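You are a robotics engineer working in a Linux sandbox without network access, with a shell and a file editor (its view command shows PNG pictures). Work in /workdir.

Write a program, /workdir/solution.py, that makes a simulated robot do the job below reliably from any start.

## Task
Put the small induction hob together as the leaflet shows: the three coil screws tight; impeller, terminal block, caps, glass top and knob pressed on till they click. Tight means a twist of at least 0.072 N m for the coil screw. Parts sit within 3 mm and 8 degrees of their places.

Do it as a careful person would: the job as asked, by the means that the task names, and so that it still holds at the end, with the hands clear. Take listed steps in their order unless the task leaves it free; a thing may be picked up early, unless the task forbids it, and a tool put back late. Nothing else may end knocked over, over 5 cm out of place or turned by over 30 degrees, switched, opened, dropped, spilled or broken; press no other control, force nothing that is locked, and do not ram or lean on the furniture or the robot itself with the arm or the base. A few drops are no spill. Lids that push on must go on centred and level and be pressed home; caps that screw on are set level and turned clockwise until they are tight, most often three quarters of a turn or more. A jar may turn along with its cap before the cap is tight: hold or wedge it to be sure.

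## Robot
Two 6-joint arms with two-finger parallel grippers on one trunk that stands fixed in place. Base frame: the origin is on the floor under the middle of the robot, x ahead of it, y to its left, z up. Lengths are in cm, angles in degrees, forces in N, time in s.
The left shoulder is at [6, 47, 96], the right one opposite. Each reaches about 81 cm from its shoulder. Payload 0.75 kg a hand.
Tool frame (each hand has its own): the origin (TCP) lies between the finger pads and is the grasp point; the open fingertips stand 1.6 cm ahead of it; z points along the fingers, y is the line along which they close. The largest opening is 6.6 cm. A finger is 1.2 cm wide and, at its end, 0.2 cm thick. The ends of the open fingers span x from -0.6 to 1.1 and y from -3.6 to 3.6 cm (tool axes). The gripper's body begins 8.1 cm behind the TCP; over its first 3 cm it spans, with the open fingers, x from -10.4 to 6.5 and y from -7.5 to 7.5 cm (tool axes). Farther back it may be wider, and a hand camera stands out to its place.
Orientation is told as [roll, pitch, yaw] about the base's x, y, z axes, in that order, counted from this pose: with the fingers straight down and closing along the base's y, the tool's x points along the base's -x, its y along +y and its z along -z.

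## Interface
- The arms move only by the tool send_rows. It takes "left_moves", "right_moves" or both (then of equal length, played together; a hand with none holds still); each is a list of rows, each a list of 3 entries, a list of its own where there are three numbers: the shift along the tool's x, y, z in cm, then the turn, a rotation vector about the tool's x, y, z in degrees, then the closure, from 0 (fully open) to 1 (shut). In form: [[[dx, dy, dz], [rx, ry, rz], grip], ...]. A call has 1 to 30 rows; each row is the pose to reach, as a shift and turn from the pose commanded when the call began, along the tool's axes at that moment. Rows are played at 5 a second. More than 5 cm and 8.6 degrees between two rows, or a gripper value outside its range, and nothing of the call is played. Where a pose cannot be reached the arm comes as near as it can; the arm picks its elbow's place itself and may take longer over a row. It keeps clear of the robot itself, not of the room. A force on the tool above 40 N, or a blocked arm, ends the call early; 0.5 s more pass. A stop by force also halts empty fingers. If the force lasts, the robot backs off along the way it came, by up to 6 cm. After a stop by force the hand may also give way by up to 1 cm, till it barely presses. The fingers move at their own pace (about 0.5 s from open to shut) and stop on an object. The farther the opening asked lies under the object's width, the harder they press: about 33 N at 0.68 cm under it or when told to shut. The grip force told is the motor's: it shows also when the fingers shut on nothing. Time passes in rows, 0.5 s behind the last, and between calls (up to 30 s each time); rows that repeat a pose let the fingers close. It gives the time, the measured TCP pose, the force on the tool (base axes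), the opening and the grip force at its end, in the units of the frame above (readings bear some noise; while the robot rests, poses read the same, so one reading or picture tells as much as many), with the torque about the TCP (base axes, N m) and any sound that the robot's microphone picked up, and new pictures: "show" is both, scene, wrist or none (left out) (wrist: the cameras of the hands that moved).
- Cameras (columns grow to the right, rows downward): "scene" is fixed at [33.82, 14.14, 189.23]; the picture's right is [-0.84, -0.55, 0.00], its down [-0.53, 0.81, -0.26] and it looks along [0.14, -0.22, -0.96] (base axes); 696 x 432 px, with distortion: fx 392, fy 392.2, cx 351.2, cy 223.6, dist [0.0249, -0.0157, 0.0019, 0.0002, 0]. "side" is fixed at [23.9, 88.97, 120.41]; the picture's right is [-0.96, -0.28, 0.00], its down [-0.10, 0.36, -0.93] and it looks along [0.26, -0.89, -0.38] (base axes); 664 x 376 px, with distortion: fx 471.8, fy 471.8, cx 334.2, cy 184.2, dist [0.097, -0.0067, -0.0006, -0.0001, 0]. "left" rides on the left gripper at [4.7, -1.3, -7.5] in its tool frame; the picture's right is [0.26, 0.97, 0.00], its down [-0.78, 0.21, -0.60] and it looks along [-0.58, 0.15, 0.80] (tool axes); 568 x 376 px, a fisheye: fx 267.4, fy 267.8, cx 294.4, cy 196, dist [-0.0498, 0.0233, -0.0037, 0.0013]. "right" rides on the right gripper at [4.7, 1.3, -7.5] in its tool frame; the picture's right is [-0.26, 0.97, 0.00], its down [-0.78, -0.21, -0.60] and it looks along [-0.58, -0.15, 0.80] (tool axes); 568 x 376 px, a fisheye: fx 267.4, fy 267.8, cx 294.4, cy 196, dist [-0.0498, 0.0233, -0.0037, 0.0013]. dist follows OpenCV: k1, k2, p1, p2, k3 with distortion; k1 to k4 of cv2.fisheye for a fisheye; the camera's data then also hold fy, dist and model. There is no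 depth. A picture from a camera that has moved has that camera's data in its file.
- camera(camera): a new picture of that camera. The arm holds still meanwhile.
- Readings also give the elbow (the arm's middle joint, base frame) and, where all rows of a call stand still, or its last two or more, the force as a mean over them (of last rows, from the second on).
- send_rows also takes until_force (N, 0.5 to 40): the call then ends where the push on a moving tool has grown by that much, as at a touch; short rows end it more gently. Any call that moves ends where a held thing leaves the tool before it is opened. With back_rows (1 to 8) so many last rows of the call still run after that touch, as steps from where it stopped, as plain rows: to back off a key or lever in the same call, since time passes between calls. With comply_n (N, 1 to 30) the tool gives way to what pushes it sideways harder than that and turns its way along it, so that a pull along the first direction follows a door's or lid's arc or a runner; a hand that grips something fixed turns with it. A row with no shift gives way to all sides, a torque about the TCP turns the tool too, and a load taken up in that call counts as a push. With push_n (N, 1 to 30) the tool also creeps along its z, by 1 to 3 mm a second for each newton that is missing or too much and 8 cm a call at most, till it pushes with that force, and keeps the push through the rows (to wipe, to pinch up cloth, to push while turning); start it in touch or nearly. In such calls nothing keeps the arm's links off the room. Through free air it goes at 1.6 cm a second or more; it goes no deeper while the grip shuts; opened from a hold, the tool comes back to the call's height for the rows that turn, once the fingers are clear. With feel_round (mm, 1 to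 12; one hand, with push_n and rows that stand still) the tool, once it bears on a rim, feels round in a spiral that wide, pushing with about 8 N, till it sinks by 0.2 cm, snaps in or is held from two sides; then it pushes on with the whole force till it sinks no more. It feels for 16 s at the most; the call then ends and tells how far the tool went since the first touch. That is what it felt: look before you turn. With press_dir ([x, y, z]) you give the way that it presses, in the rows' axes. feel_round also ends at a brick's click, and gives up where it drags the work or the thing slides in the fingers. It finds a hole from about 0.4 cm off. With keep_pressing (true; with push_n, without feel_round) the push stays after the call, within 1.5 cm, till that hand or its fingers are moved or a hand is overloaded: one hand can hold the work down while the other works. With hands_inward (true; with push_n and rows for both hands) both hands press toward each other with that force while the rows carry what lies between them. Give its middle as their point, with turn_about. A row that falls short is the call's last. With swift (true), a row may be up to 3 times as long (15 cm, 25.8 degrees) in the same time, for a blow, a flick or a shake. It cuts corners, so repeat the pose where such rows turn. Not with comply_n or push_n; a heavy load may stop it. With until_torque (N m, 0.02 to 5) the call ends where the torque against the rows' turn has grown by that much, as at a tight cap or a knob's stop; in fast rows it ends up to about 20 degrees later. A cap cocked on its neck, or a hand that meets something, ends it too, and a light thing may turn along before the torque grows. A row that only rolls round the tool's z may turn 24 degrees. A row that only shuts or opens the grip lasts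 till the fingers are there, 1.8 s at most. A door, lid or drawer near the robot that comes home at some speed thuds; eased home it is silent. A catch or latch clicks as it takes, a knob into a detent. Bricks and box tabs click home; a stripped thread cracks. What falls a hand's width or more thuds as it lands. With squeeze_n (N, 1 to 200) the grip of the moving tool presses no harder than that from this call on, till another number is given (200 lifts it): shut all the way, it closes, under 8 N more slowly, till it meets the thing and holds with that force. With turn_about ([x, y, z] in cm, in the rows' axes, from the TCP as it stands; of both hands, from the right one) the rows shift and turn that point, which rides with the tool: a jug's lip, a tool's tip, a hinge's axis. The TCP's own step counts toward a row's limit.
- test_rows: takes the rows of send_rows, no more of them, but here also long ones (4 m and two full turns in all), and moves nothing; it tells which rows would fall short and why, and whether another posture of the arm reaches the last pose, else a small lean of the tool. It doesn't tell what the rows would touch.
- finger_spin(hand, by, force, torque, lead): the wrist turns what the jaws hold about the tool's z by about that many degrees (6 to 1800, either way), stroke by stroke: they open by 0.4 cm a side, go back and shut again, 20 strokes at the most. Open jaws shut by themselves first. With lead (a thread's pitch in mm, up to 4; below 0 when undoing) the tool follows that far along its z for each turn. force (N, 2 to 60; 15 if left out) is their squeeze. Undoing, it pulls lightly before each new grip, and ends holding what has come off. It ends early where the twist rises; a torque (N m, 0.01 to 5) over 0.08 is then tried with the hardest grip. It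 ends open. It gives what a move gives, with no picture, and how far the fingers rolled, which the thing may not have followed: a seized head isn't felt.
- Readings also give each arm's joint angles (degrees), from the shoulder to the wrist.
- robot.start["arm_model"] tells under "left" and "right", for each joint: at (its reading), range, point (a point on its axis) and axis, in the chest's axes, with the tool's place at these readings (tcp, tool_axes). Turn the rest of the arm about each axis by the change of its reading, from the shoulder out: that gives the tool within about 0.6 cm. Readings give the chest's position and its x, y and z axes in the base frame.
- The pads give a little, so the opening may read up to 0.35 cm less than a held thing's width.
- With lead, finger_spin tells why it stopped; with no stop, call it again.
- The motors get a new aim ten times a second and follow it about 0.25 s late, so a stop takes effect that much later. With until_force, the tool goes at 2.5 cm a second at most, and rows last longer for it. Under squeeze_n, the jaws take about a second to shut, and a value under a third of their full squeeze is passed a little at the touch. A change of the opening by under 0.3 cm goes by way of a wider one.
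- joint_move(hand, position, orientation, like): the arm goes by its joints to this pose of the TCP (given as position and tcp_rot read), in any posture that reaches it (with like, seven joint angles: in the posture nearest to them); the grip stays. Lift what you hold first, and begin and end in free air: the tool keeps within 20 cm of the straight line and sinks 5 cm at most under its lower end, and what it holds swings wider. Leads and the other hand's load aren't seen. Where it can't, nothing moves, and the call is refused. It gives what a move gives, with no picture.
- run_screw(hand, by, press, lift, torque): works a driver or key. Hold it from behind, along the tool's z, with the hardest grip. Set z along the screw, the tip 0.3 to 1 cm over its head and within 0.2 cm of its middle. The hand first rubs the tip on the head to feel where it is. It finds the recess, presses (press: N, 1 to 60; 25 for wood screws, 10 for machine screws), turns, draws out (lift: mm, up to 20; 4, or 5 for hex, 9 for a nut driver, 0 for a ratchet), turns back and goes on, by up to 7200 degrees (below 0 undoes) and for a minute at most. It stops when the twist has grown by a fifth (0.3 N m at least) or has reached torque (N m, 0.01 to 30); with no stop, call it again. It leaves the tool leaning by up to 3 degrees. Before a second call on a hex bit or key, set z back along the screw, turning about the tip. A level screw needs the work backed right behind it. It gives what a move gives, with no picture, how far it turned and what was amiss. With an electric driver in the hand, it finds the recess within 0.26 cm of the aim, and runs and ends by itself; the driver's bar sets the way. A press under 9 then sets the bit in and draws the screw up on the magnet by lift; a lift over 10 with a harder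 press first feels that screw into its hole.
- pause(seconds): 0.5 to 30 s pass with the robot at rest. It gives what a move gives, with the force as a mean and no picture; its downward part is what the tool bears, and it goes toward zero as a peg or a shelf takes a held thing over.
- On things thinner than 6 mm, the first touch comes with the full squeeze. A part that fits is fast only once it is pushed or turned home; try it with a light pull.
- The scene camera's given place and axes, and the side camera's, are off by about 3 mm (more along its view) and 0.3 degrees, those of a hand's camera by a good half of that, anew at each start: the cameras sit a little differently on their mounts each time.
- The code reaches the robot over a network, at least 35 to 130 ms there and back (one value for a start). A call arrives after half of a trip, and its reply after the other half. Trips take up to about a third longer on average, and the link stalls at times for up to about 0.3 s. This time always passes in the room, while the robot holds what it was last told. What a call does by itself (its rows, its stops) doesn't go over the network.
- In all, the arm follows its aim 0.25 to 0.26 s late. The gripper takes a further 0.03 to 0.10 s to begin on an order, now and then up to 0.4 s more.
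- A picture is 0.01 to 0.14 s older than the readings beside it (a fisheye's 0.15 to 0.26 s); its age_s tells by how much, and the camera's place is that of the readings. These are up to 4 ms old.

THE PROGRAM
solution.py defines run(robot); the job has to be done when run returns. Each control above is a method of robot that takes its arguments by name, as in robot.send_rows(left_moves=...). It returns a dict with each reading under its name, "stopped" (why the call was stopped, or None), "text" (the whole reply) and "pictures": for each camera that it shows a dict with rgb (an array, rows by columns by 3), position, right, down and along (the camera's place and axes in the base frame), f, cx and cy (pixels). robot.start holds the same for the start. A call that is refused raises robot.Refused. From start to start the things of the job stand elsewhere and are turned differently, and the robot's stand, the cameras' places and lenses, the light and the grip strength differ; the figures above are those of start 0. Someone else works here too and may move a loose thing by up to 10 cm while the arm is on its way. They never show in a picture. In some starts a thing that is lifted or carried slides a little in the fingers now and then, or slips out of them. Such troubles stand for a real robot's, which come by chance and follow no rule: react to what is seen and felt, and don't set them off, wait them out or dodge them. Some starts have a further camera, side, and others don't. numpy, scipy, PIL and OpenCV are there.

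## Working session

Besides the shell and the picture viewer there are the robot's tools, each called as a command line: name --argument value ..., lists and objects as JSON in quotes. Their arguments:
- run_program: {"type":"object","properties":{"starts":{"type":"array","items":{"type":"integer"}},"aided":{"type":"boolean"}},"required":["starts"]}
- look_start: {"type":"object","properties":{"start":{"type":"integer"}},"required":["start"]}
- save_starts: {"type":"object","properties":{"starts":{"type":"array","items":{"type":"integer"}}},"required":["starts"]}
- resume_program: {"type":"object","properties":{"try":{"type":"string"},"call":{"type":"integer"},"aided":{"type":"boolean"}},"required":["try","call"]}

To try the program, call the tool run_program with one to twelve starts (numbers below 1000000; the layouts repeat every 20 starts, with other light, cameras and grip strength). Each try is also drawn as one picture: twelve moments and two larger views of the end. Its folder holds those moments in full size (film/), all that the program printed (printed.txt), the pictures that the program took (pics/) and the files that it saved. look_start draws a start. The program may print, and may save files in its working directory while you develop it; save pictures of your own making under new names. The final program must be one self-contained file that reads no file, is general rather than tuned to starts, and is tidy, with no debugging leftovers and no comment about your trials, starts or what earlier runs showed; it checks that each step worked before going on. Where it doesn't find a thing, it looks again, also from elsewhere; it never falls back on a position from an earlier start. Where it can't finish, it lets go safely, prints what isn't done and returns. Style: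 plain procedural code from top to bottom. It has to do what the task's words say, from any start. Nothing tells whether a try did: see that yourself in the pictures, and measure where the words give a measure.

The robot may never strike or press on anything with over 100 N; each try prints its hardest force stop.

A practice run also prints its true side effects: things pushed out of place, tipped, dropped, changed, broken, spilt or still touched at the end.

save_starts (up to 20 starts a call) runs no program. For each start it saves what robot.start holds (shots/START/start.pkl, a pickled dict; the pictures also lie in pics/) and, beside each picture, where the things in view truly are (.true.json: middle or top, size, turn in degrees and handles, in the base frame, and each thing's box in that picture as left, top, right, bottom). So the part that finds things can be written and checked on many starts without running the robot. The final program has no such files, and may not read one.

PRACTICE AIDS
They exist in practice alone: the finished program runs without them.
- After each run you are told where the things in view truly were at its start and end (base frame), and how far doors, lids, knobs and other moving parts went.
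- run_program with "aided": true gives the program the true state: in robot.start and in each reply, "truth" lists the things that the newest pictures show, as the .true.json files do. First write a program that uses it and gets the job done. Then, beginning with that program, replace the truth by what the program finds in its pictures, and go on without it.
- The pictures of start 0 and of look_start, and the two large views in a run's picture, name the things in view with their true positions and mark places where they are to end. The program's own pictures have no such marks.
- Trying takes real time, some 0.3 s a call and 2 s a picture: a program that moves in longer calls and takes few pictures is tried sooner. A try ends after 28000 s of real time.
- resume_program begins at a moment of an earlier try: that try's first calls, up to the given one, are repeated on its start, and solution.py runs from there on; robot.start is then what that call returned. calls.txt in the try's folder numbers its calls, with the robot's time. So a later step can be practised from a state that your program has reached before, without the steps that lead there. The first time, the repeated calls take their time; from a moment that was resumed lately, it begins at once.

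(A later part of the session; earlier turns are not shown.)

View /tmp/a.png

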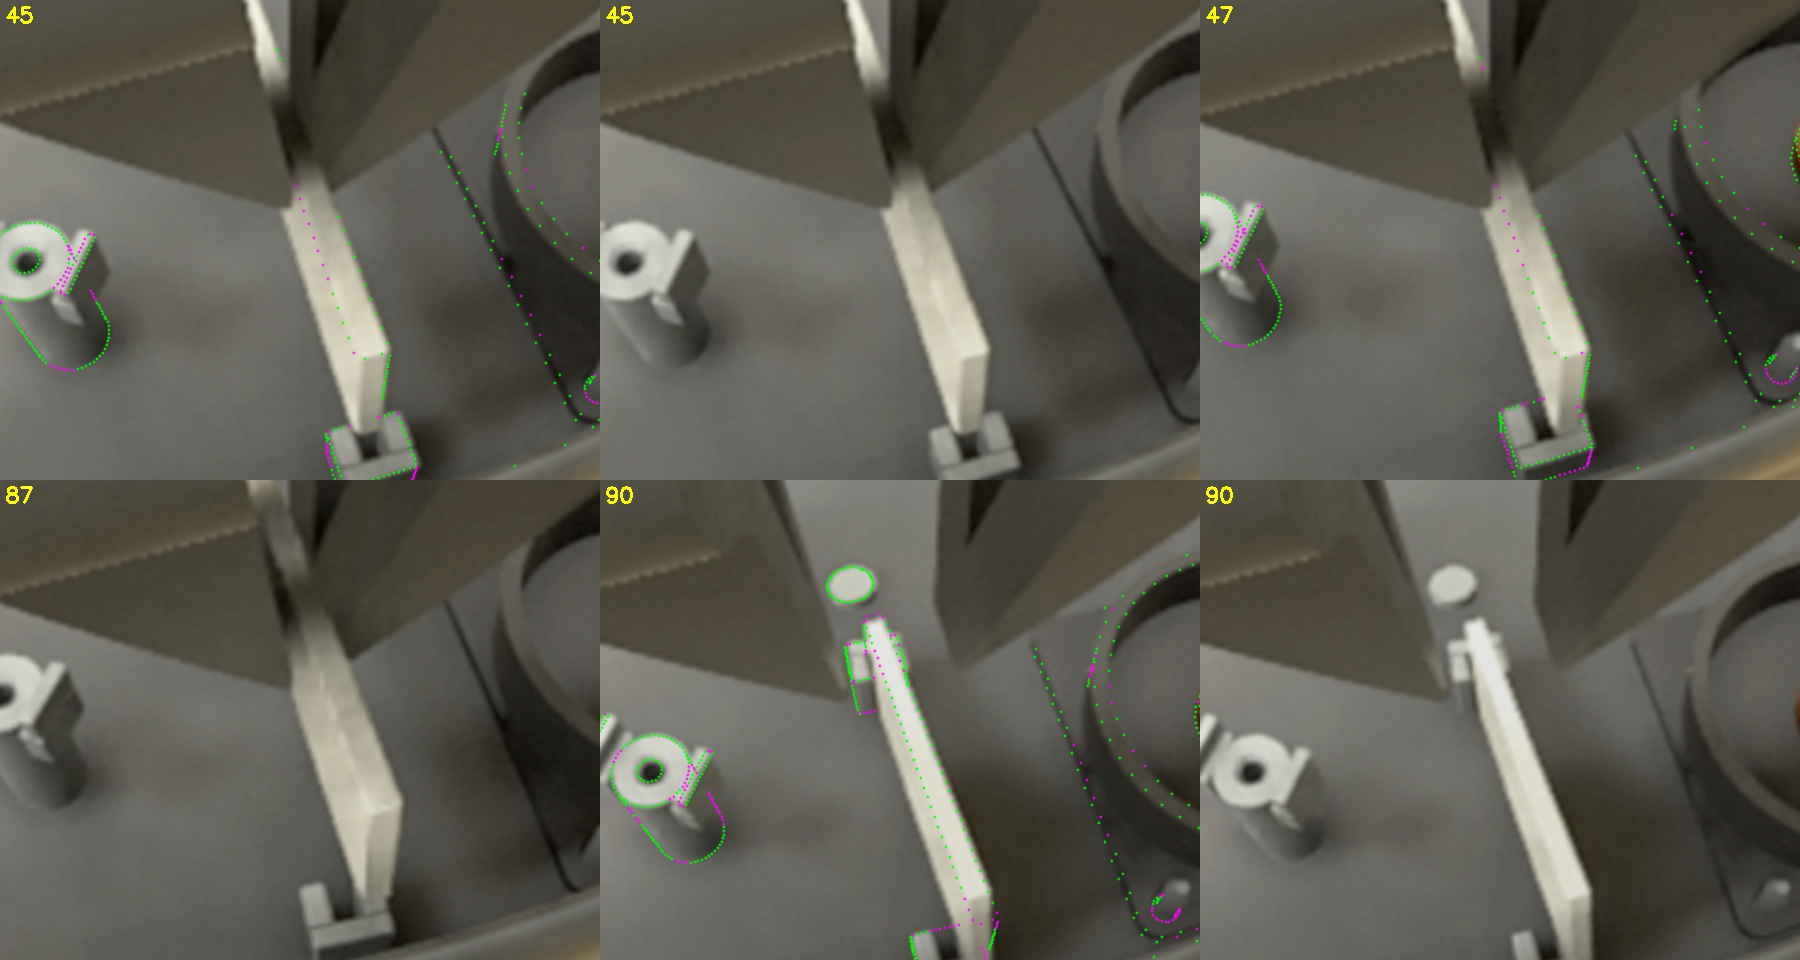

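```bash
cd /workdir && for r in runs/057_* runs/059_*; do echo $r; awk '/---- air baffle/{p=1} p&&/in hand|lowered|sits|seated|----/{print} /STATE t5/{p=0}' $r/notes.txt | cut -d' ' -f3- | cut -c1-75 | head -8; done
```

```text
runs/057_start26
v58 ---- air baffle right 14 1.69
v60 in hand 0.7 [-0.05 0.01 0.02 -0.15 -0.99 0.23] far 0.01 [-0.14 -0. 0.16
v61 in hand 0.71 [-0.04 0. 0.02 -0.29 -0.98 -0.38] far 0.03 [-0.11 -0.01 0.
v61 lowered 2.41 [0.1 0.02 0.03] [-1.8 -1.8 6.9]
v61 seated [ 0.12 -0. -0.08]
v62 sits 1.03 [ 0.01 0.03 -0.03 -0.22 -0.37 -0.29]
runs/057_start27
v57 ---- air baffle right 14 1.52
v59 in hand 0.61 [-0.02 -0. 0.01 -0.36 -1.95 -0.05] far 0.03 [-0.09 -0.01 0
v60 in hand 0.74 [-0.01 0. 0.01 0.01 -0.56 -0.17] far 0.01 [-0.03 -0. 0.13 
v60 lowered 3.81 [0.15 0.04 0.05] [-1.3 -1.7 7.2]
v60 seated [ 0.17 0.04 -0.04]
v61 sits 1.01 [-0.01 0.01 -0.01 -0.24 -0.85 0.15]
runs/057_start28
v44 ---- air baffle right 14 1.23
v46 in hand 0.75 [-0.03 0.02 0.04 -0.03 -1.68 0.02] far -0.0 [-0.1 -0. 0.25
v47 in hand 0.79 [-0.04 0. 0.02 -0.27 -0.93 -0.17] far 0.02 [-0.09 -0.01 0.
v47 lowered 4.29 [ 0.04 0.04 -0.01] [-2.2 -2.7 10. ]
v47 seated [ 0.09 0.07 -0.03]
v48 sits 1.03 [ 0. 0.03 0. -0.16 -0.22 -0.05]
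runs/057_start29
v44 ---- air baffle right 14 1.34
v46 in hand 0.57 [-0.09 -0. 0.01 -0.31 -0.52 0.6 ] far 0.01 [-0.16 -0. 0.16
v47 in hand 0.66 [ 0. 0. 0.01 -0.08 -1.02 -0.01] far 0.0 [-0.02 0. 0.15 -0.
v47 lowered 4.1 [0.09 0.1 1.22] [-0.8 -1. 4.2]
v47 lowered 4.89 [0.02 0.05 0.08] [-5.4 -7. 5.4]
v47 seated [ 0.09 0.03 -0. ]
v48 sits 1.03 [ 0.02 0.02 -0.01 -0.25 0.19 -0.08]
runs/057_start30
runs/057_start31
v57 ---- air baffle right 14 1.69
v59 in hand 0.67 [ 0. -0.01 0. -0.56 -2.19 -0.14] far -0.0 [-0.02 -0.01 -0.
v60 in hand 0.71 [-0.02 -0. 0.01 -0.13 -0.76 -0.06] far -0.01 [-0.05 -0.01 
v60 lowered 3.14 [0.1 0.07 1.24] [-4.2 -5.8 5.7]
v60 lowered 3.76 [ 0.2 -0.08 0.11] [-2.2 -3.5 6. ]
v60 seated [ 0.15 -0.05 0.09]
v61 sits 1.02 [ 0.04 0.02 -0.02 -0.3 0.39 -0.09]
runs/057_start32
v57 ---- air baffle right 14 1.52
v59 in hand 0.6 [-0.07 0. 0.02 -0.4 -1.63 0.14] far 0.05 [-0.18 -0.01 0.19 
v60 in hand 0.65 [-0.03 0. 0.01 -0.19 -0.91 -0.19] far -0.06 [-0.08 -0. 0.1
v60 lowered 3.69 [0.12 0.05 0.12] [ 1.5 1.5 11.2]
v60 seated [0.15 0.04 0.01]
v61 sits 1.02 [ 0.01 0.01 -0. -0.01 -0.51 -0.01]
runs/057_start34
runs/057_start35
v42 ---- air baffle right 14 1.17
v44 in hand 0.64 [-0.06 -0.01 0. -0.5 -1.94 0.57] far 0.01 [-0.12 -0.01 0.0
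v45 in hand 0.67 [-0.03 -0. 0.01 -0.22 -0.98 0.01] far 0.0 [-0.06 -0. 0.08 
v45 lowered 3.48 [0.12 0.06 0.08] [-5.3 -6.3 7.3]
v45 seated [0.11 0.03 0. ]
v46 sits 1.01 [ 0.05 0.02 -0. -0.18 0.54 -0.16]
runs/057_start36
v58 ---- air baffle right 14 1.45
v60 in hand 0.59 [-0.05 -0. 0.01 -0.3 -0.23 -0.16] far -0.03 [-0.07 -0.01 -
v61 in hand 0.64 [-0.03 0. 0.01 -0.36 -1.65 -0.23] far -0.04 [-0.08 -0. 0.0
v61 lowered 2.14 [ 0.11 -0.01 0.05] [-2.7 -3.8 5.8]
v61 seated [ 0.17 0.03 -0.06]
v62 sits 1.03 [ 0.01 0. -0.02 0.26 0.01 -0.14]
runs/059_start37
v42 ---- air baffle right 14 1.59
v44 in hand 0.54 [-0.05 0. 0.02 -0.36 -1.43 0.26] [0.54 0.45]
v45 in hand 0.59 [-0.03 0.01 0.02 -0.16 -0.98 -0.28] [0.59 0.47]
v45 lowered 3.45 [0.05 0.14 1.27] [-2.2 -4.8 6.1]
v45 lowered 2.33 [0.12 0.03 0.05] [-7.4 -8.6 7.7]
v45 seated [ 0.17 0.01 -0.04]
v46 sits 1.01 [ 0.05 -0.01 -0.05 0.13 0.57 -0.2 ]
runs/059_start38
v42 ---- air baffle right 14 1.53
v44 in hand 0.69 [-0.03 0. 0.01 -0.26 -1.9 0.41] [0.69 0.55]
v45 in hand 0.74 [-0.02 0. 0.01 -0.1 -0.64 -0.08] [0.74 0.59]
v45 lowered 2.62 [0.15 0.05 0.13] [-5.5 -7.3 5.9]
v45 seated [0.15 0.06 0.07]
v46 sits 1.03 [ 0. 0.02 -0.02 -0.26 -0.26 -0.02]
runs/059_start39
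v42 ---- air baffle right 14 1.43
v44 in hand 0.74 [-0.03 -0. 0.01 -0.32 -1.57 0.25] [0.74 0.63]
v45 in hand 0.75 [-0.02 -0.01 0.01 -0.2 -0.64 -0.02] [0.75 0.65]
v45 lowered 3.81 [0.11 0.04 0.1 ] [-1.9 -2. 7. ]
v45 seated [0.15 0.04 0.04]
v46 sits 1.03 [ 0. 0.01 -0.03 -0.02 -0.48 -0.04]
runs/059_start40
v54 ---- air baffle right 14 1.45
v56 in hand 0.64 [-0.07 -0. 0.02 -0.52 -1.82 -0.07] [0.64 0.52]
v57 in hand 0.71 [-0.04 0.01 0.02 -0.14 -0.96 -0.21] [0.71 0.63]
v57 lowered 4.72 [0.14 0.04 0.97] [-1.5 -0.6 6. ]
v57 lowered 3.36 [ 0.12 -0.01 0.01] [-4.2 -5.2 6.3]
v57 seated [ 0.07 0.02 -0.13]
v58 sits 1.02 [-0. -0. -0.05 0.18 -0.15 -0.14]
runs/059_start41
v40 ---- air baffle right 14 1.56
v42 in hand 0.65 [-0.01 -0. 0.01 -0.19 -1.99 0.61] [0.65 0.52]
v43 in hand 0.69 [-0.03 -0. 0.01 -0.27 -0.86 -0.12] [0.69 0.55]
v43 lowered 3.47 [ 0.07 0.06 -0.04] [-6.3 -7.1 6.6]
v43 seated [ 0.14 0.09 -0.07]
v44 sits 1.03 [-0.02 0.04 -0.01 -0.61 -0.71 0.09]
runs/059_start42
v42 ---- air baffle right 14 1.58
v44 in hand 0.61 [-0.08 0. 0.01 -0.27 -0.72 0.59] [0.61 0.54]
v45 in hand 0.66 [-0.04 0. 0.01 -0.18 -0.61 -0.2 ] [0.66 0.58]
v45 lowered 5.27 [0.09 0.08 1.23] [-6.8 -6.7 7.5]
v45 lowered 2.89 [0.09 0.05 0.05] [-1.9 -2.2 6.1]
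v45 seated [ 0.11 -0.01 0.01]
v46 sits 1.03 [ 0. 0.03 0.01 -0.13 -0.18 -0.35]
runs/059_start43
v42 ---- air baffle right 14 1.75
v44 in hand 0.74 [-0.04 0.01 0.02 -0.09 -1.31 0.51] [0.74 0.63]
v45 in hand 0.82 [-0.03 0.01 0.02 -0.21 -0.87 -0.36] [0.82 0.68]
v45 lowered 4.38 [0.06 0.04 0.05] [-5.4 -4.9 8.1]
v45 seated [ 0.08 0.04 -0. ]
v46 sits 1.02 [ 0.02 0.02 -0.02 -0.23 0.12 -0.23]
runs/059_start44
v42 ---- air baffle right 14 1.42
v44 in hand 0.69 [-0.05 -0. 0.01 -0.47 -1.52 -0.17] [0.69 0.6 ]
v45 in hand 0.84 [-0.02 -0.01 -0. -0.31 -0.91 0.09] [0.84 0.71]
v45 lowered 4.16 [0.1 0.03 0.04] [-3.2 -5.4 6.9]
v45 seated [ 0.13 0.01 -0.14]
v46 sits 1.01 [-0.01 0.03 -0.03 -0.12 -0.48 -0.32]
runs/059_start45
v42 ---- air baffle right 14 1.41
v44 in hand 0.6 [-0.03 -0.01 0.01 -0.51 -1.95 -0.42] [0.6 0.47]
v45 in hand 0.7 [-0.02 -0. 0.01 -0.18 -1.02 -0.08] [0.7 0.56]
v45 lowered 2.38 [0. 0.03 0.96] [-3.2 -4. 7.4]
v45 lowered 0.66 [ 0.07 -0.04 1.18] [-3.5 -5. 5.6]
v45 lowered 2.69 [0.07 0.07 0.97] [0.9 2.6 8.9]
v46 in hand 0.65 [-0.01 -0. 0.01 -0.02 -0.3 -0.1 ] [0.65 0.48]
v47 in hand 0.65 [-0.01 0. 0.01 -0.04 -0.42 -0.19] [0.65 0.55]
runs/059_start46
v42 ---- air baffle right 14 1.76
v44 in hand 0.56 [-0.03 -0. 0.01 -0.02 -0.46 0.58] [0.56 0.5 ]
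v45 in hand 0.72 [-0.01 -0. 0.01 -0.36 -1.8 -0.19] [0.72 0.63]
v45 lowered 3.3 [0.14 0.04 0.06] [-5.3 -5.4 6. ]
v45 seated [ 0.14 0. -0.02]
v46 sits 1.0 [ 0.01 0.03 -0. -0.13 -0.18 0.15]
```

```bash
cd /workdir && cat dev/calls.py; python3 dev/calls.py 059:45 262 280 right; python3 dev/calls.py 059:45 308 316 right;  python3 dev/calls.py 059:45 336 345 right; echo; python3 dev/calls.py 059:44 260 275 right
```

```text
# calls.py RUN a b hand : readings call by call
exec(open('/workdir/dev/show.py').read())
recorded(sys.argv[1]);get(len(VW)-1);a=arms[sys.argv[4]]
for c in range(int(sys.argv[2]),int(sys.argv[3])+1):
    d=L[c];take_readings(d);aim=true_pose(a,d['aim'][a.name])
    print(c,d['call'][:4],round(d['time']),'tip',tip_of(a.pose)-(0,0,level()),'miss',tip_of(a.pose)-tip_of(aim),'z',a.pose[:3,2],'F',a.force,'T',d.get(a.name+'_wrist_torque'),a.gap)
print(a.q)
262 send 454 tip [47.23 -4.28  4.94] miss [0.05 0.11 0.2 ] z [ 0.22 -0.   -0.98] F [-5.77 -5.85  1.01] T [-0.04, -0.02, 0.02] 0.17
263 send 455 tip [47.07 -4.29  4.58] miss [-0.04  0.1   0.12] z [ 0.21 -0.   -0.98] F [1.  1.7 0.5] T [-0.12, 0.05, 0.02] 0.17
264 send 456 tip [47.04 -4.46  3.89] miss [-0.08 -0.06 -0.16] z [ 0.21 -0.01 -0.98] F [-5.5 -5.9  2.3] T [0.01, 0.01, 0.01] 0.17
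265 send 456 tip [47.28 -4.32  4.36] miss [0.16 0.08 0.3 ] z [ 0.22 -0.01 -0.98] F [ 8.5  9.6 -3.1] T [-0.07, 0.1, -0.03] 0.17
266 send 457 tip [47.05 -4.35  4.07] miss [-0.06  0.05  0.01] z [ 0.21 -0.01 -0.98] F [-0.6 -0.2  0.7] T [0.08, -0.05, 0.02] 0.17
267 send 458 tip [46.95 -4.44  3.65] miss [-0.17 -0.04 -0.17] z [ 0.21 -0.02 -0.98] F [-3.5 -3.3  1.8] T [0.01, 0.01, -0.01] 0.17
268 send 459 tip [47.   -4.42  3.59] miss [-0.12 -0.03  0.19] z [ 0.21 -0.02 -0.98] F [-5.1 -6.5  4.7] T [-0.08, 0.24, -0.03] 0.17
269 send 460 tip [47.11 -4.36  3.61] miss [0.   0.03 0.27] z [ 0.21 -0.01 -0.98] F [-3.2 -4.   7.4] T [0.02, 0.31, 0.07] 0.17
270 send 461 tip [47.19 -4.37  4.43] miss [0.08 0.12 0.12] z [ 0.22 -0.02 -0.98] F [ 7.9  8.7 -2.6] T [0.12, 0.0, 0.03] 0.17
271 send 462 tip [47.   -4.59  4.03] miss [-0.1  -0.11  0.07] z [ 0.21 -0.03 -0.98] F [-1.  -0.5  1.2] T [-0.03, 0.03, 0.03] 0.17
272 send 462 tip [47.02 -4.6   3.88] miss [-0.08 -0.12 -0.08] z [ 0.21 -0.03 -0.98] F [-3.  -2.7  2.4] T [-0.11, 0.03, 0.0] 0.17
273 send 463 tip [47.13 -4.41  3.95] miss [ 0.03  0.07 -0.01] z [ 0.22 -0.02 -0.98] F [ 8.7  8.8 -2.6] T [-0.11, 0.06, 0.01] 0.17
274 send 464 tip [47.17 -4.52  3.84] miss [ 0.06 -0.04  0.13] z [ 0.22 -0.02 -0.97] F [-3.5 -5.   5.6] T [-0.06, 0.02, -0.05] 0.17
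275 send 465 tip [47.   -4.5   4.35] miss [-0.   -0.06 -0.18] z [ 0.21 -0.02 -0.98] F [ 4.1  5.  -3.3] T [0.03, -0.11, 0.0] 0.17
276 send 466 tip [47.   -4.47  3.89] miss [-0.01 -0.03 -0.29] z [ 0.21 -0.02 -0.98] F [-4.2 -4.4  1. ] T [0.03, -0.05, 0.02] 0.17
277 send 467 tip [47.   -4.44  3.62] miss [-0.01 -0.   -0.02] z [ 0.21 -0.02 -0.98] F [-1.9 -1.4  1.8] T [-0.01, 0.04, 0.01] 0.17
278 send 467 tip [47.   -4.43  3.6 ] miss [-0.01  0.    0.23] z [ 0.21 -0.02 -0.98] F [-4.6 -5.2  5.4] T [-0.11, 0.24, 0.0] 0.17
279 send 468 tip [47.08 -4.37  3.62] miss [0.07 0.06 0.27] z [ 0.21 -0.01 -0.98] F [0.9 2.6 8.9] T [-0.16, 0.46, 0.02] 0.17
280 send 470 tip [47.24 -4.33  6.24] miss [0.1  0.07 0.08] z [ 0.19 -0.01 -0.98] F [ 1.1  1.2 -3.4] T [0.07, -0.11, 0.02] 0.17
[48.56 52.09 51.65 -8.34 68.49 49.55]
308 send 496 tip [47.14 -4.34  4.75] miss [ 0.04  0.03 -0.04] z [ 0.17 -0.01 -0.99] F [-6.67 -7.14  0.52] T [0.06, -0.06, 0.03] 0.17
309 send 497 tip [46.99 -4.55  4.37] miss [ 0.   -0.08 -0.13] z [ 0.16 -0.02 -0.99] F [-4.2 -5.4  1.1] T [0.08, -0.09, 0.02] 0.17
310 send 498 tip [46.98 -4.53  4.12] miss [-0.01 -0.07  0.02] z [ 0.16 -0.02 -0.99] F [-2.7 -1.9  0.4] T [-0.11, 0.07, -0.01] 0.17
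311 send 498 tip [47.04 -4.47  3.98] miss [ 0.06 -0.    0.11] z [ 0.16 -0.01 -0.99] F [ 0.4 -0.7  1. ] T [-0.06, 0.04, 0.01] 0.17
312 send 499 tip [46.9  -4.41  3.81] miss [-0.09  0.06  0.08] z [ 0.16 -0.01 -0.99] F [-0.5  0.7  2.8] T [-0.06, 0.01, 0.06] 0.17
313 send 500 tip [46.89 -4.39  3.57] miss [-0.09  0.07  0.01] z [ 0.16 -0.02 -0.99] F [-1.3 -0.4  2.2] T [0.09, 0.02, 0.02] 0.17
314 send 501 tip [46.87 -4.42  3.46] miss [-0.11  0.03  0.14] z [ 0.16 -0.02 -0.99] F [-4.9 -5.8  3.5] T [0.1, 0.07, 0.03] 0.17
315 send 502 tip [46.88 -4.4   3.47] miss [-0.09  0.06  0.25] z [ 0.16 -0.02 -0.99] F [-7.8 -7.6  6.3] T [0.11, 0.12, 0.0] 0.17
316 send 503 tip [47.01 -4.3   4.  ] miss [-0.15 -0.04 -0.17] z [ 0.17 -0.02 -0.98] F [ 2.6  1.7 -3. ] T [0.09, -0.03, -0.02] 0.17
[48.59 54.8  50.63 -7.89 68.23 49.83]
336 send 521 tip [46.85 -4.57  4.38] miss [-0.22 -0.21 -0.43] z [ 0.16 -0.02 -0.99] F [-1.69 -1.87  1.79] T [-0.08, 0.01, -0.03] 0.17
337 send 522 tip [46.89 -4.6   4.43] miss [-0.05 -0.1  -0.08] z [ 0.16 -0.02 -0.99] F [ 1.7  2.5 -4.2] T [0.14, -0.01, 0.0] 0.17
338 send 523 tip [46.9  -4.58  3.91] miss [-0.05 -0.08 -0.2 ] z [ 0.16 -0.02 -0.99] F [-3.6 -4.9  0.7] T [0.06, -0.11, 0.04] 0.17
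339 send 524 tip [47.02 -4.42  4.4 ] miss [0.08 0.08 0.29] z [ 0.17 -0.01 -0.99] F [ 6.3  7.8 -1.9] T [-0.06, -0.01, 0.02] 0.17
340 send 525 tip [46.96 -4.46  4.16] miss [0.02 0.04 0.05] z [ 0.16 -0.01 -0.99] F [0.6 0.5 2.3] T [-0.11, 0.03, -0.02] 0.17
341 send 526 tip [46.95 -4.49  4.01] miss [0.01 0.01 0.1 ] z [ 0.16 -0.01 -0.99] F [1.2 0.5 0.8] T [-0.12, 0.06, -0.01] 0.17
342 send 526 tip [46.87 -4.48  3.81] miss [-0.07  0.02  0.05] z [ 0.16 -0.01 -0.99] F [-1.9 -1.8  3.4] T [-0.13, 0.03, -0.03] 0.17
343 send 527 tip [46.84 -4.46  3.54] miss [-0.1   0.04 -0.02] z [ 0.16 -0.01 -0.99] F [-1.   0.4  2.5] T [-0.12, 0.03, -0.01] 0.17
344 send 528 tip [46.84 -4.45  3.46] miss [-0.09  0.05  0.17] z [ 0.16 -0.01 -0.99] F [-2.4 -2.9  6. ] T [-0.14, 0.25, 0.0] 0.17
345 send 529 tip [46.93 -4.31  3.98] miss [-0.19  0.01 -0.18] z [ 0.17 -0.   -0.99] F [ 2.9  1.6 -3. ] T [0.15, -0.04, 0.04] 0.17
[48.37 54.13 51.95 -7.14 67.04 49.71]

260 send 433 tip [46.92 -4.63  3.81] miss [-0.07  0.    0.03] z [ 0.21 -0.02 -0.98] F [-3.7 -4.5  3. ] T [-0.06, 0.09, -0.03] 0.23
261 send 434 tip [46.89 -4.68  3.44] miss [-0.1  -0.05 -0.12] z [ 0.2  -0.02 -0.98] F [-4.9 -6.3  1. ] T [-0.05, 0.09, -0.04] 0.23
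262 send 435 tip [46.96 -4.61  3.36] miss [-0.03  0.02  0.17] z [ 0.21 -0.02 -0.98] F [-3.2 -4.7  2.6] T [-0.08, 0.17, -0.02] 0.23
263 send 436 tip [47.12 -4.58  3.24] miss [0.13 0.05 0.13] z [ 0.21 -0.01 -0.98] F [-0.6  0.   2.3] T [-0.15, 0.13, -0.04] 0.23
264 send 436 tip [47.09 -4.61  3.13] miss [0.09 0.02 0.14] z [ 0.21 -0.01 -0.98] F [2.2 1.6 2. ] T [-0.15, 0.02, -0.04] 0.23
265 send 437 tip [47.09 -4.7   2.93] miss [ 0.1  -0.07  0.05] z [ 0.2  -0.01 -0.98] F [-1.1 -1.6  2. ] T [-0.1, 0.0, 0.0] 0.23
266 send 438 tip [47.11 -4.61  2.69] miss [0.1  0.03 0.01] z [ 0.2  -0.   -0.98] F [2.4 0.2 1.4] T [-0.17, 0.01, 0.01] 0.23
267 send 439 tip [47.1  -4.65  2.46] miss [ 0.09 -0.01  0.02] z [ 0.2  -0.   -0.98] F [2.5 2.3 1.6] T [-0.14, 0.04, -0.04] 0.23
268 send 440 tip [47.11 -4.65  2.45] miss [ 0.1  -0.    0.24] z [ 0.2  -0.   -0.98] F [-1.8 -1.9  4.2] T [-0.1, 0.0, -0.04] 0.23
269 send 440 tip [47.11 -4.62  2.42] miss [0.1  0.03 0.22] z [ 0.19 -0.   -0.98] F [-3.2 -5.4  6.9] T [0.02, -0.26, 0.02] 0.23
270 send 444 tip [47.14 -4.64  2.24] miss [ 0.03 -0.02 -0.18] z [ 0.19 -0.   -0.98] F [1.  1.3 9.9] T [-0.12, -0.04, 0.01] 0.23
271 send 445 tip [47.13 -4.61  2.25] miss [-0.01  0.02  0.01] z [ 0.19  0.   -0.98] F [-3.5 -3.7  0.2] T [0.08, -0.08, 0.02] 0.23
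272 send 446 tip [47.13 -4.6   2.26] miss [-0.01  0.03  0.02] z [ 0.19  0.   -0.98] F [-2.43 -2.88 -0.03] T [0.05, -0.06, -0.04] 1.43
273 send 447 tip [47.09 -4.58  3.03] miss [-0.05  0.05 -0.01] z [ 0.19  0.   -0.98] F [ 3.3  2.4 -3.1] T [0.1, -0.11, 0.05] 1.43
274 send 449 tip [47.17 -4.48  5.86] miss [0.04 0.15 0.12] z [ 0.2   0.01 -0.98] F [ 0.2  1.1 -3.3] T [0.07, -0.12, 0.04] 1.43
275 send 449 tip [47.18 -4.47  5.91] miss [0.05 0.16 0.17] z [ 0.2   0.01 -0.98] F [ 0.37  0.33 -3.61] T [0.07, -0.14, 0.02] 1.43
[ 49.44  52.14  52.41 -10.89  67.18  51.01]
```

```bash
cd /workdir && cat dev/stats.py; python3 dev/stats.py 059 lowered seated sits | cut -c1-200
```

```text
import re,glob,sys,numpy as np,collections
np.set_printoptions(suppress=True,linewidth=220,precision=2)
D=collections.defaultdict(lambda:collections.defaultdict(list))
for f in sorted(sum((glob.glob(f'/workdir/runs/{r}_*/notes.txt') for r in sys.argv[1].split(',')),[])):
    n=None
    for l in open(f):
        m=re.search(r'---- (.*) (left|right) (\d+)',l)
        if m: n=m[1]
        for k in ('lowered','seated','sits','at grasp'):
            if f' {k} ' in l and n: D[n][k].append([float(x) for x in l.split('[')[1].split(']')[0].split()])
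        if 'STATE' in l: n=None
for n,d in D.items():
    print('==',n)
    for k in sys.argv[2:]:
        a=np.array(d[k])
        if len(a): print('  ',k,len(a),'med',np.median(a,0),'min',a.min(0),'max',a.max(0))
== terminal block
   lowered 10 med [0.06 0.01 0.06] min [ 0.03 -0.02  0.01] max [0.09 0.04 0.13]
   seated 10 med [0.06 0.01 0.06] min [ 0.03 -0.02  0.01] max [0.09 0.04 0.13]
== fan frame
   lowered 10 med [0.06 0.05 0.09] min [ 0.01  0.03 -0.  ] max [0.08 0.1  0.18]
   seated 10 med [0.04 0.06 0.07] min [-0.01  0.03 -0.02] max [0.08 0.11 0.16]
   sits 10 med [-0.02  0.02 -0.01  0.7  -0.84  0.11] min [-0.05 -0.05 -0.05  0.06 -1.01 -0.27] max [ 0.04  0.07  0.07  1.01 -0.42  0.45]
== air baffle
   lowered 44 med [0.08 0.05 0.73] min [-0.24 -0.08 -0.04] max [0.21 0.23 1.27]
   seated 12 med [0.14 0.01 0.01] min [-0.18 -0.19 -0.14] max [0.21 0.09 0.32]
   sits 10 med [ 0.    0.02 -0.02 -0.13 -0.18 -0.09] min [-0.02 -0.01 -0.05 -2.45 -0.71 -0.35] max [0.18 0.04 0.01 0.18 3.01 4.25]
== impeller
   lowered 10 med [ 0.04  0.01 -0.03] min [ 0.01 -0.01 -0.05] max [0.1  0.07 0.11]
   seated 10 med [ 0.04  0.01 -0.03] min [ 0.01 -0.01 -0.05] max [0.1  0.07 0.11]
== power module
   lowered 10 med [0.07 0.01 0.01] min [ 0.02 -0.01 -0.02] max [0.09 0.05 0.13]
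   seated 10 med [ 0.06  0.01 -0.01] min [ 0.01 -0.05 -0.05] max [0.1  0.07 0.02]
   sits 10 med [0.01 0.07 0.01 0.77 0.44 0.08] min [-0.02  0.    0.    0.46  0.27 -0.21] max [0.02 0.1  0.03 1.08 0.55 0.33]
== key strip
   lowered 10 med [ 0.06 -0.03  0.09] min [ 0.03 -0.07  0.04] max [0.09 0.   0.15]
   seated 10 med [ 0.07 -0.03  0.06] min [ 0.03 -0.07  0.01] max [0.09 0.02 0.09]
   sits 10 med [ 0.04 -0.05  0.1  -0.04 -0.15  0.09] min [-0.05 -0.07  0.06 -0.18 -0.33  0.02] max [ 0.06 -0.02  0.1   0.05  0.04  0.22]
== cap
   lowered 41 med [ 0.04 -0.03  0.13] min [-0.03 -0.14  0.01] max [0.1  0.08 0.28]
   seated 40 med [0.01 0.01 0.03] min [-0.06 -0.04 -0.1 ] max [0.07 0.13 0.16]
== spring
   lowered 20 med [ 0.1   0.05 -0.04] min [-0.07 -0.05 -0.13] max [0.16 0.11 0.07]
   seated 20 med [ 0.14  0.06 -0.04] min [-0.   -0.01 -0.14] max [0.2  0.14 0.07]
   sits 20 med [ 0.   -0.04  0.03  0.24 -0.5   0.  ] min [-0.04 -0.12 -0.04 -0.42 -1.6  -0.  ] max [ 0.03  0.03  0.08  1.73  0.97 -0.  ]
== coil
   lowered 16 med [ 0.08 -0.03  0.23] min [ 0.02 -0.16 -0.04] max [0.12 0.08 0.42]
   seated 15 med [ 0.08 -0.07  0.04] min [-0.1  -0.2  -0.08] max [0.14 0.11 0.39]
   sits 11 med [-0.09 -0.02  0.08 -0.1  -0.3   0.38] min [-0.15 -0.07  0.02 -1.72 -0.4  -0.51] max [0.13 0.05 0.3  2.16 0.7  0.62]
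== screw
   lowered 27 med [0.05 0.01 0.01] min [-0.08 -0.06 -0.28] max [0.19 0.06 0.16]
   seated 27 med [ 0.05  0.02 -0.07] min [-0.05 -0.06 -0.29] max [0.16 0.1  0.13]
   sits 27 med [ 0.    0.01  0.04 -0.15 -0.01  0.  ] min [-0.05 -0.04  0.   -0.41 -0.48 -0.  ] max [ 0.07  0.06  0.06  0.4   0.46 -0.  ]
== sensor holder
   lowered 8 med [0.08 0.06 0.04] min [ 0.05  0.01 -0.04] max [0.09 0.09 0.17]
   seated 8 med [0.08 0.06 0.04] min [-0.02 -0.02 -0.05] max [0.1  0.1  0.17]
   sits 8 med [ 0.    0.03  0.06 -0.97 -0.47  0.  ] min [-0.04  0.01  0.02 -1.13 -0.94  0.  ] max [ 0.04  0.06  0.07 -0.56  0.97  0.  ]
== heat sensor
   lowered 8 med [0.07 0.07 0.06] min [-0.02  0.03 -0.06] max [0.12 0.13 0.17]
   seated 8 med [0.07 0.08 0.05] min [-0.08  0.01 -0.09] max [0.11 0.16 0.16]
   sits 8 med [ 0.01  0.01  0.06 -0.31 -0.24  0.  ] min [-0.05 -0.06  0.02 -0.78 -0.4  -0.  ] max [ 0.02  0.05  0.1   0.17  0.6  -0.  ]
== knob
   lowered 8 med [ 0.04  0.02 -0.01] min [ 0.01 -0.06 -0.06] max [0.07 0.08 0.05]
   seated 8 med [ 0.04  0.02 -0.01] min [ 0.01 -0.06 -0.06] max [0.07 0.08 0.05]
```

```bash
cd /workdir && f(){ echo "== $1"; grep -v " find " runs/059_start$1/notes.txt | grep -B$3 -A$4 "$2" | cut -c1-170; }; f 37 SETBACK 7 14; f 41 "SETBACK stopped" 12 25; f 43 SETBACK 12 25; f 44 SETBACK 10 14
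```

```text
== 37
2268 c1482 v163 refit sensor holder 0.86 [ 0.01 0.03 0.05 -0.92 -0.45 0. ]
2268 c1482 v163 sits 0.96 [ 0.01 0.03 0.05 -0.92 -0.45 0. ]
2268 c1482 v163 STATE t22 05:22:03 cpu 104
2268 c1482 v163 ---- heat sensor right 30 3.68
2274 c1484 v164 refit heat sensor 0.81 [-0. 0.04 0. 0. -0. 0. ]
2280 c1490 v164 at grasp [ 0.04 -0.04 -0.08] [-0.5 0.8 2.4]
2280 c1491 v164 >> stopped in row 2 (right hand): the held thing left the tool; the commanded pose is now the measured one
2282 c1491 v164 SETBACK stopped in row 2 (right hand): the held thing left the tool; the commanded pose is now the measured one 
2341 c1527 v176 board [ 0.07 0. -0. -0. 0. -0.01]
2341 c1527 v176 stations [54. -4. 90.]
2341 c1527 v176 ---- heat sensor right 30 3.67
2355 c1529 v177 refit heat sensor 0.79 [-0.01 0.04 0. 0. -0. -0. ]
2362 c1536 v177 at grasp [-0.09 0. -0.12] [-3.1 -0.1 1.9]
2363 c1537 v177 soft 2.18 4.1
2368 c1542 v177 at grasp [-0.06 -0.01 -0.03] [ 1. 0.3 -4. ]
2370 c1543 v177 soft 1.52 7.6
2371 c1544 v177 closed [-0.1 0.01 0.08] 1.44
2380 c1548 v178 in hand 0.67 [ 0. 0.01 -0.01 0.05 0.13 -0. ] [0.67 0.56]
2380 c1548 v178 confirm base 0.77 [-0.01 0.04 0.01 0.06 0.11 -0.1 ]
2382 c1550 v179 in hand 0.73 [ 0. 0. -0.02 0.05 -0.06 -0. ] [0.73 0.62]
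2382 c1550 v179 confirm base 0.76 [-0.01 -0. 0.02 0.11 0.13 -0.02]
2382 c1550 v179 room [0.16] 0.6148917655107644 0.0
== 41
2586 c1765 v197 slide [55.4 34.58 -8.25] [55.17 34.58 -9.37] [ 0.03 -0.05 0. ] [-1.6 -1.19] -1.77
2587 c1766 v197 slide [ 53.75 34.02 -11.55] [ 53.12 33.3 -14.17] [-0.06 -0.9 -0. ] [-1.59 -1.3 ] -2.44
2588 c1767 v197 slide [ 50.86 32.11 -20.14] [ 51.06 32.01 -18.98] [-0.05 0.01 -0.02] [-1.48 -2.46] -4.01
2590 c1768 v197 slide [ 49.44 31.22 -22.45] [ 49. 30.73 -23.78] [-0.16 -0.63 0. ] [-1.6 -2.46] -3.31
2591 c1769 v197 slide [ 47.13 29.77 -28.23] [ 46.95 29.44 -28.58] [-0.12 -0.37 -0.01] [-1.71 -3.06] -4.11
2592 c1770 v197 slide [ 44.5 28.23 -35.79] [ 44.89 28.16 -33.38] [-0.05 0.27 -0.04] [-1.84 -3.43] -4.32
2593 c1771 v197 slide [ 43.95 27.62 -36.43] [ 44.2 27.73 -34.99] [-0.01 0.32 -0.03] [-1.4 -3.69] -2.88
2594 c1772 v197 slide [ 43.99 27.61 -36.64] [ 44.2 27.73 -34.99] [-0.08 0.37 -0.06] [ 0.13 -1.32] -2.01
2607 c1780 v199 confirm base 0.71 [-0.04 -0.27 0. 0.05 0.21 0.61]
2607 c1780 v199 STATE before 05:26:37 cpu 122
2615 c1783 v201 confirm glass top 0.65 [0.45 0.38 0.35 0.01 0.25 1.73]
2620 c1787 v201 >> stopped in row 10 (left hand): the held thing left the tool; the commanded pose is now the measured one
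2622 c1787 v201 SETBACK stopped in row 10 (left hand): the held thing left the tool; the commanded pose is now the measured one 
2685 c1824 v213 board [ 0.03 -0.01 -0. 0. 0. -0.01]
2685 c1824 v213 glass place [ 44.78 27.43 75.23 0. 0. -34.25] 2.15
2699 c1827 v215 confirm base 0.7 [-0.01 -0.06 0.02 0.05 0.19 -0.19]
2699 c1827 v215 STATE before 05:27:40 cpu 130
2706 c1830 v217 confirm glass top 0.66 [ 0.01 0.3 0.29 -0.05 0.28 -0.47]
2727 c1839 v219 over base 0.6 0.41 0.55 0.65 [ 0.02 -0.21 0.15 -0.59 0.14 -0.19 0.08 -0. 0.02 -0.01 -0.13 -0.15 0.02 -0.06 -0.1 -0.17 -0.06 0.02]
2731 c1842 v221 over base 0.59 0.59 0.54 0.65 [-0.03 -0.14 0. -0.06 0.2 -0. 0.08 -0.05 0.01 -0.2 -0.03 -0.18 0.03 -0.14 -0.09 -0.39 -0.04 -0.04]
2732 c1843 v221 down 3.3 [-0.13 0.12 2.98] [-2.7 1.3 -1. ] [ 4.2 1. -2.6]
2733 c1844 v221 down 3.05 [0.21 0.12 3.19] [-6.7 4.1 -0.7] [-10. -4.4 -1.9]
2734 c1845 v221 down 2.8 [-0. 0.03 2.85] [ 2.5 0.9 -1.3] [ 7. 2.3 -3.5]
2735 c1846 v221 down 2.55 [0.01 0.01 2.6 ] [ 2.1 0. -0.2] [0.2 1. 0.1]
2736 c1847 v221 down 2.3 [-0.06 -0.03 2.3 ] [-2.3 0.8 -0.9] [ 0.5 0.8 -0.6]
2736 c1848 v221 down 2.05 [-0.08 -0.02 2.14] [0.2 0.2 0.6] [ 0.5 0.3 -0.8]
2737 c1849 v221 down 1.8 [ 0.14 -0.04 2.06] [-7.7 3.8 -1.1] [-9.6 -3.5 -2.3]
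2738 c1850 v221 down 1.55 [0.03 0.04 1.63] [ 1.4 -1.5 -0.9] [ 2.1 0.2 -1.3]
2739 c1851 v221 down 1.3 [-0.02 -0.02 1.27] [ 2.5 0.5 -0.3] [-1.8 -1.8 -0.9]
2740 c1852 v221 down 1.05 [-0.09 -0.02 1.08] [ 1. -0.5 -0.9] [ 2.4 0.6 -2. ]
2740 c1853 v221 down 0.8 [-0.07 -0. 0.84] [ 0.6 0.4 -1. ] [ 0.5 -1. -0.8]
2741 c1854 v221 down 0.55 [-0.08 -0.02 0.58] [ 0.3 0.1 -0.7] [ 0.9 -0.6 -1.2]
2742 c1855 v221 down 0.3 [-0.07 -0. 0.38] [ 2.1 0.4 -0.1] [ 0.5 0.7 -0.7]
2743 c1856 v221 down 0.05 [ 0.04 -0.04 0.24] [ 1.7 0.2 -0.4] [-0.7 -0.3 0.8]
2743 c1857 v221 down -0.2 [ 0.05 -0.02 0.1 ] [-2. 2.1 1.3] [-1.2 -1.6 2.2]
2743 c1858 v221 >> heard: snap
2744 c1858 v221 down -0.45 [ 0.11 -0.04 -0.02] [-0.9 1.2 1.4] [-5.1 -2.9 4.5]
2749 c1863 v221 STATE t25 05:28:23 cpu 132
== 43
2390 c1624 v177 slide [55.97 35.59 -6.91] [55.63 35.19 -8.48] [ 0.02 -0.47 -0. ] [-1.36 -2.05] -2.81
2392 c1625 v177 slide [ 53.66 33.9 -13.57] [ 53.61 33.89 -13.34] [-0.1 0.01 -0. ] [-1.36 -2.58] -3.75
2393 c1626 v177 slide [ 51.06 32.18 -20.55] [ 51.6 32.6 -18.21] [ 0.04 0.63 -0.02] [-1.55 -2.49] -3.61
2394 c1627 v177 slide [ 50.11 31.73 -21.31] [ 49.58 31.31 -23.07] [-0.16 -0.6 -0.01] [-1.57 -1.84] -2.2
2395 c1628 v177 slide [ 47.99 30.45 -26.86] [ 47.56 30.01 -27.94] [-0.21 -0.56 -0.03] [-1.57 -2.53] -3.26
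2396 c1629 v177 slide [ 45.21 28.86 -35.12] [ 45.55 28.72 -32.8 ] [-0.09 0.19 -0.06] [-1.77 -3.12] -3.9
2398 c1630 v177 slide [ 44.73 28.26 -35.43] [ 44.87 28.29 -34.43] [-0.04 0.17 -0.06] [-1.38 -3.51] -2.52
2399 c1631 v177 slide [ 44.75 28.25 -35.44] [ 44.87 28.29 -34.43] [-0.06 0.18 -0.05] [ 0.01 -1.57] -1.91
2412 c1639 v179 confirm base 0.69 [ 0.05 -0.07 0. 0.08 0.29 0.44]
2412 c1639 v179 STATE before 05:24:31 cpu 111
2419 c1642 v181 confirm glass top 0.68 [ 0.9 0.25 0.16 -0.07 0.1 4.33]
2425 c1646 v181 >> stopped in row 7 (right hand): the force on the tool passed its limit at 40 N (the readings are from after the stop); the commanded pose is now the mea
2426 c1646 v181 SETBACK stopped in row 7 (right hand): the force on the tool passed its limit at 40 N (the readings are from after the stop); the commanded pose is now th
2490 c1683 v193 board [ 0.06 -0.02 -0. 0. 0. 0.02]
2490 c1683 v193 glass place [ 44.69 28.08 75.08 0. 0. -33.92] 2.79
2504 c1686 v195 confirm base 0.69 [-0.04 -0.05 0.02 0.04 0.26 -0.17]
2504 c1686 v195 STATE before 05:25:32 cpu 120
2511 c1689 v197 confirm glass top 0.73 [ 0. 0.17 0.14 -0.08 0.09 -0.22]
2532 c1698 v199 over base 0.58 0.57 0.54 0.49 [ 0.06 -0.5 -0.05 -0.39 0.25 -0.99 0.03 0.1 0.05 -0.21 -0.01 -0.02 0.03 -0.16 -0.1 -0.54 -0.17 0.08]
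2536 c1701 v201 over base 0.55 0.61 0.57 0.61 [-0.11 0.17 -0.16 -0.39 -0.65 0.44 -0.01 -0.08 0.05 -0.28 0.01 -0.03 -0.02 -0.1 -0.04 -0.27 -0.03 0.05]
2537 c1702 v201 down 3.3 [-0.09 0.02 3.34] [-10.8 5.8 -3.9] [ 2.7 0.9 -0.8]
2538 c1703 v201 down 3.05 [ 0.17 -0.14 3.29] [-1.9 1.6 -0.9] [-8.6 -3.4 -1.2]
2539 c1704 v201 down 2.8 [-0.01 0. 2.88] [12. -6.1 -5.8] [ 1.4 -0.4 -2.4]
2540 c1705 v201 down 2.55 [-0.11 -0.03 2.61] [ 2.2 0.1 -0.4] [ 0.8 0.1 -1.9]
2540 c1706 v201 down 2.3 [0.05 0.07 2.51] [-10.8 5. -1.7] [-5.6 -3. -2. ]
2541 c1707 v201 down 2.05 [-0.03 0.04 2.19] [-1.6 1. -0.9] [ 0.3 0.1 -1.4]
2542 c1708 v201 down 1.8 [-0.16 -0.05 1.9 ] [-3.2 1.6 -0.5] [ 1.2 -1. -1.1]
2543 c1709 v201 down 1.55 [ 0.16 -0.07 1.81] [-10.2 5. -1.2] [-9.5 -1.5 -2.4]
2544 c1710 v201 down 1.3 [-0.12 0.01 1.18] [ 3.8 -1.9 -1.5] [ 2.2 -0.6 -2.6]
2544 c1711 v201 down 1.05 [0.17 0.03 1.28] [-11.3 5.5 -1.5] [-10.8 -2.7 -1.6]
2545 c1712 v201 down 0.8 [-0.1 0.09 0.89] [ 1.1 0.2 -1.5] [2.1 0. 0. ]
2546 c1713 v201 down 0.55 [0.08 0.08 0.76] [-10.7 5.2 -1.1] [-9.4 -3.8 -1.6]
2547 c1714 v201 down 0.3 [0.16 0.01 0.55] [ 1.4 -0.2 -0.3] [ 1.1 -1. -2.4]
2548 c1715 v201 down 0.05 [ 0.13 -0.14 0.23] [ 4.3 -1.3 0.5] [-4.1 -0.8 0.3]
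2548 c1716 v201 down -0.2 [ 0.13 -0.13 0.17] [ 4. -1. 1.3] [ 2.9 -0.9 1.9]
2549 c1717 v201 down -0.45 [ 0.12 -0.11 0.12] [ 3.2 -0.3 1.7] [ 1.8 -0.9 3.4]
2554 c1722 v201 STATE t25 05:26:17 cpu 121
2564 c1725 v202 confirm base 0.77 [-0.06 0.07 0.11 0.05 0.03 0.16]
== 44
1490 c1049 v125 lowered 3.62 [0.04 0.03 0.07] [0. 0.7 6.3]
1490 c1049 v125 touch 4.35 [0.04 0.03 0.07] [0. 0.7 6.3]
1490 c1050 v125 >> stopped in row 21 (left hand): the torque grew by the amount asked; the commanded pose is now the measured one
1494 c1050 v125 rolled True True -69.47 [-0.02 -0.02 4.2 ] [ 1.1 -2.4 3. ]
1500 c1055 v126 driver 0.71 [-0.21 -0.38 6.54] [-0.39 0.03 -0.65] 2.99
1500 c1055 v126 confirm base 0.83 [-0.04 0.01 0.04 -0. -0.02 0.02]
1524 c1065 v127 lying 0.82 [-0.37 0.33 0.07 -0.03 -0.07 0.42]
1524 c1065 v127 STATE t19 05:09:21 cpu 92
1528 c1067 v128 lying 0.84 [-0.01 0.02 0.08 0.08 -0.02 0.02]
1535 c1074 v128 >> stopped in row 7 (left hand): the held thing left the tool; the commanded pose is now the measured one
1537 c1074 v128 SETBACK stopped in row 7 (left hand): the held thing left the tool; the commanded pose is now the measured one 
1594 c1110 v140 board [ 0.05 0.01 0. -0. -0. 0.01]
1594 c1110 v140 stations [ 57. 11. -179.] [54. 8. 90.] [55. -5. 90.] [55. -5. 90.]
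1612 c1113 v141 lying 0.82 [-0.01 0.08 0.13 0.35 -0.03 0.38]
1629 c1126 v141 lowered 0.87 [-0.08 -0. 0.05] [-4.6 2.5 10.4]
1634 c1128 v141 swing [-0.39 0.37 -0.15] [1.9 0.8 4.4]
1635 c1129 v141 swing [-0.08 -0.04 -0.21] [-7.2 3.6 8.6]
1635 c1130 v141 swing [ 0.04 -0.13 -0.21] [-7.4 2. 8.2]
1639 c1134 v142 driver 0.76 [-0.37 0.01 7.52] [-0.29 0.06 0.32] 3.27
1651 c1138 v143 driver 0.68 [-0.37 -0.05 7.52] [-0.29 0.04 0.33] 3.27
1651 c1138 v143 confirm base 0.83 [-0.01 0.01 0.04 0. 0.1 0.08]
1658 c1146 v143 lowered 0.75 [ 0.07 -0.09 -0.05] [ 2.8 -1.8 8. ]
1658 c1146 v143 touch 4.65 [ 0.07 -0.09 -0.05] [ 2.8 -1.8 8. ]
1663 c1147 v143 rolled False False 148.22 [-0.31 0.1 4.55] [-1. 0.7 2.4]
1670 c1151 v144 driver 0.7 [-0.19 -0.02 7.49] [-0.29 0.03 0.29] 3.27
```

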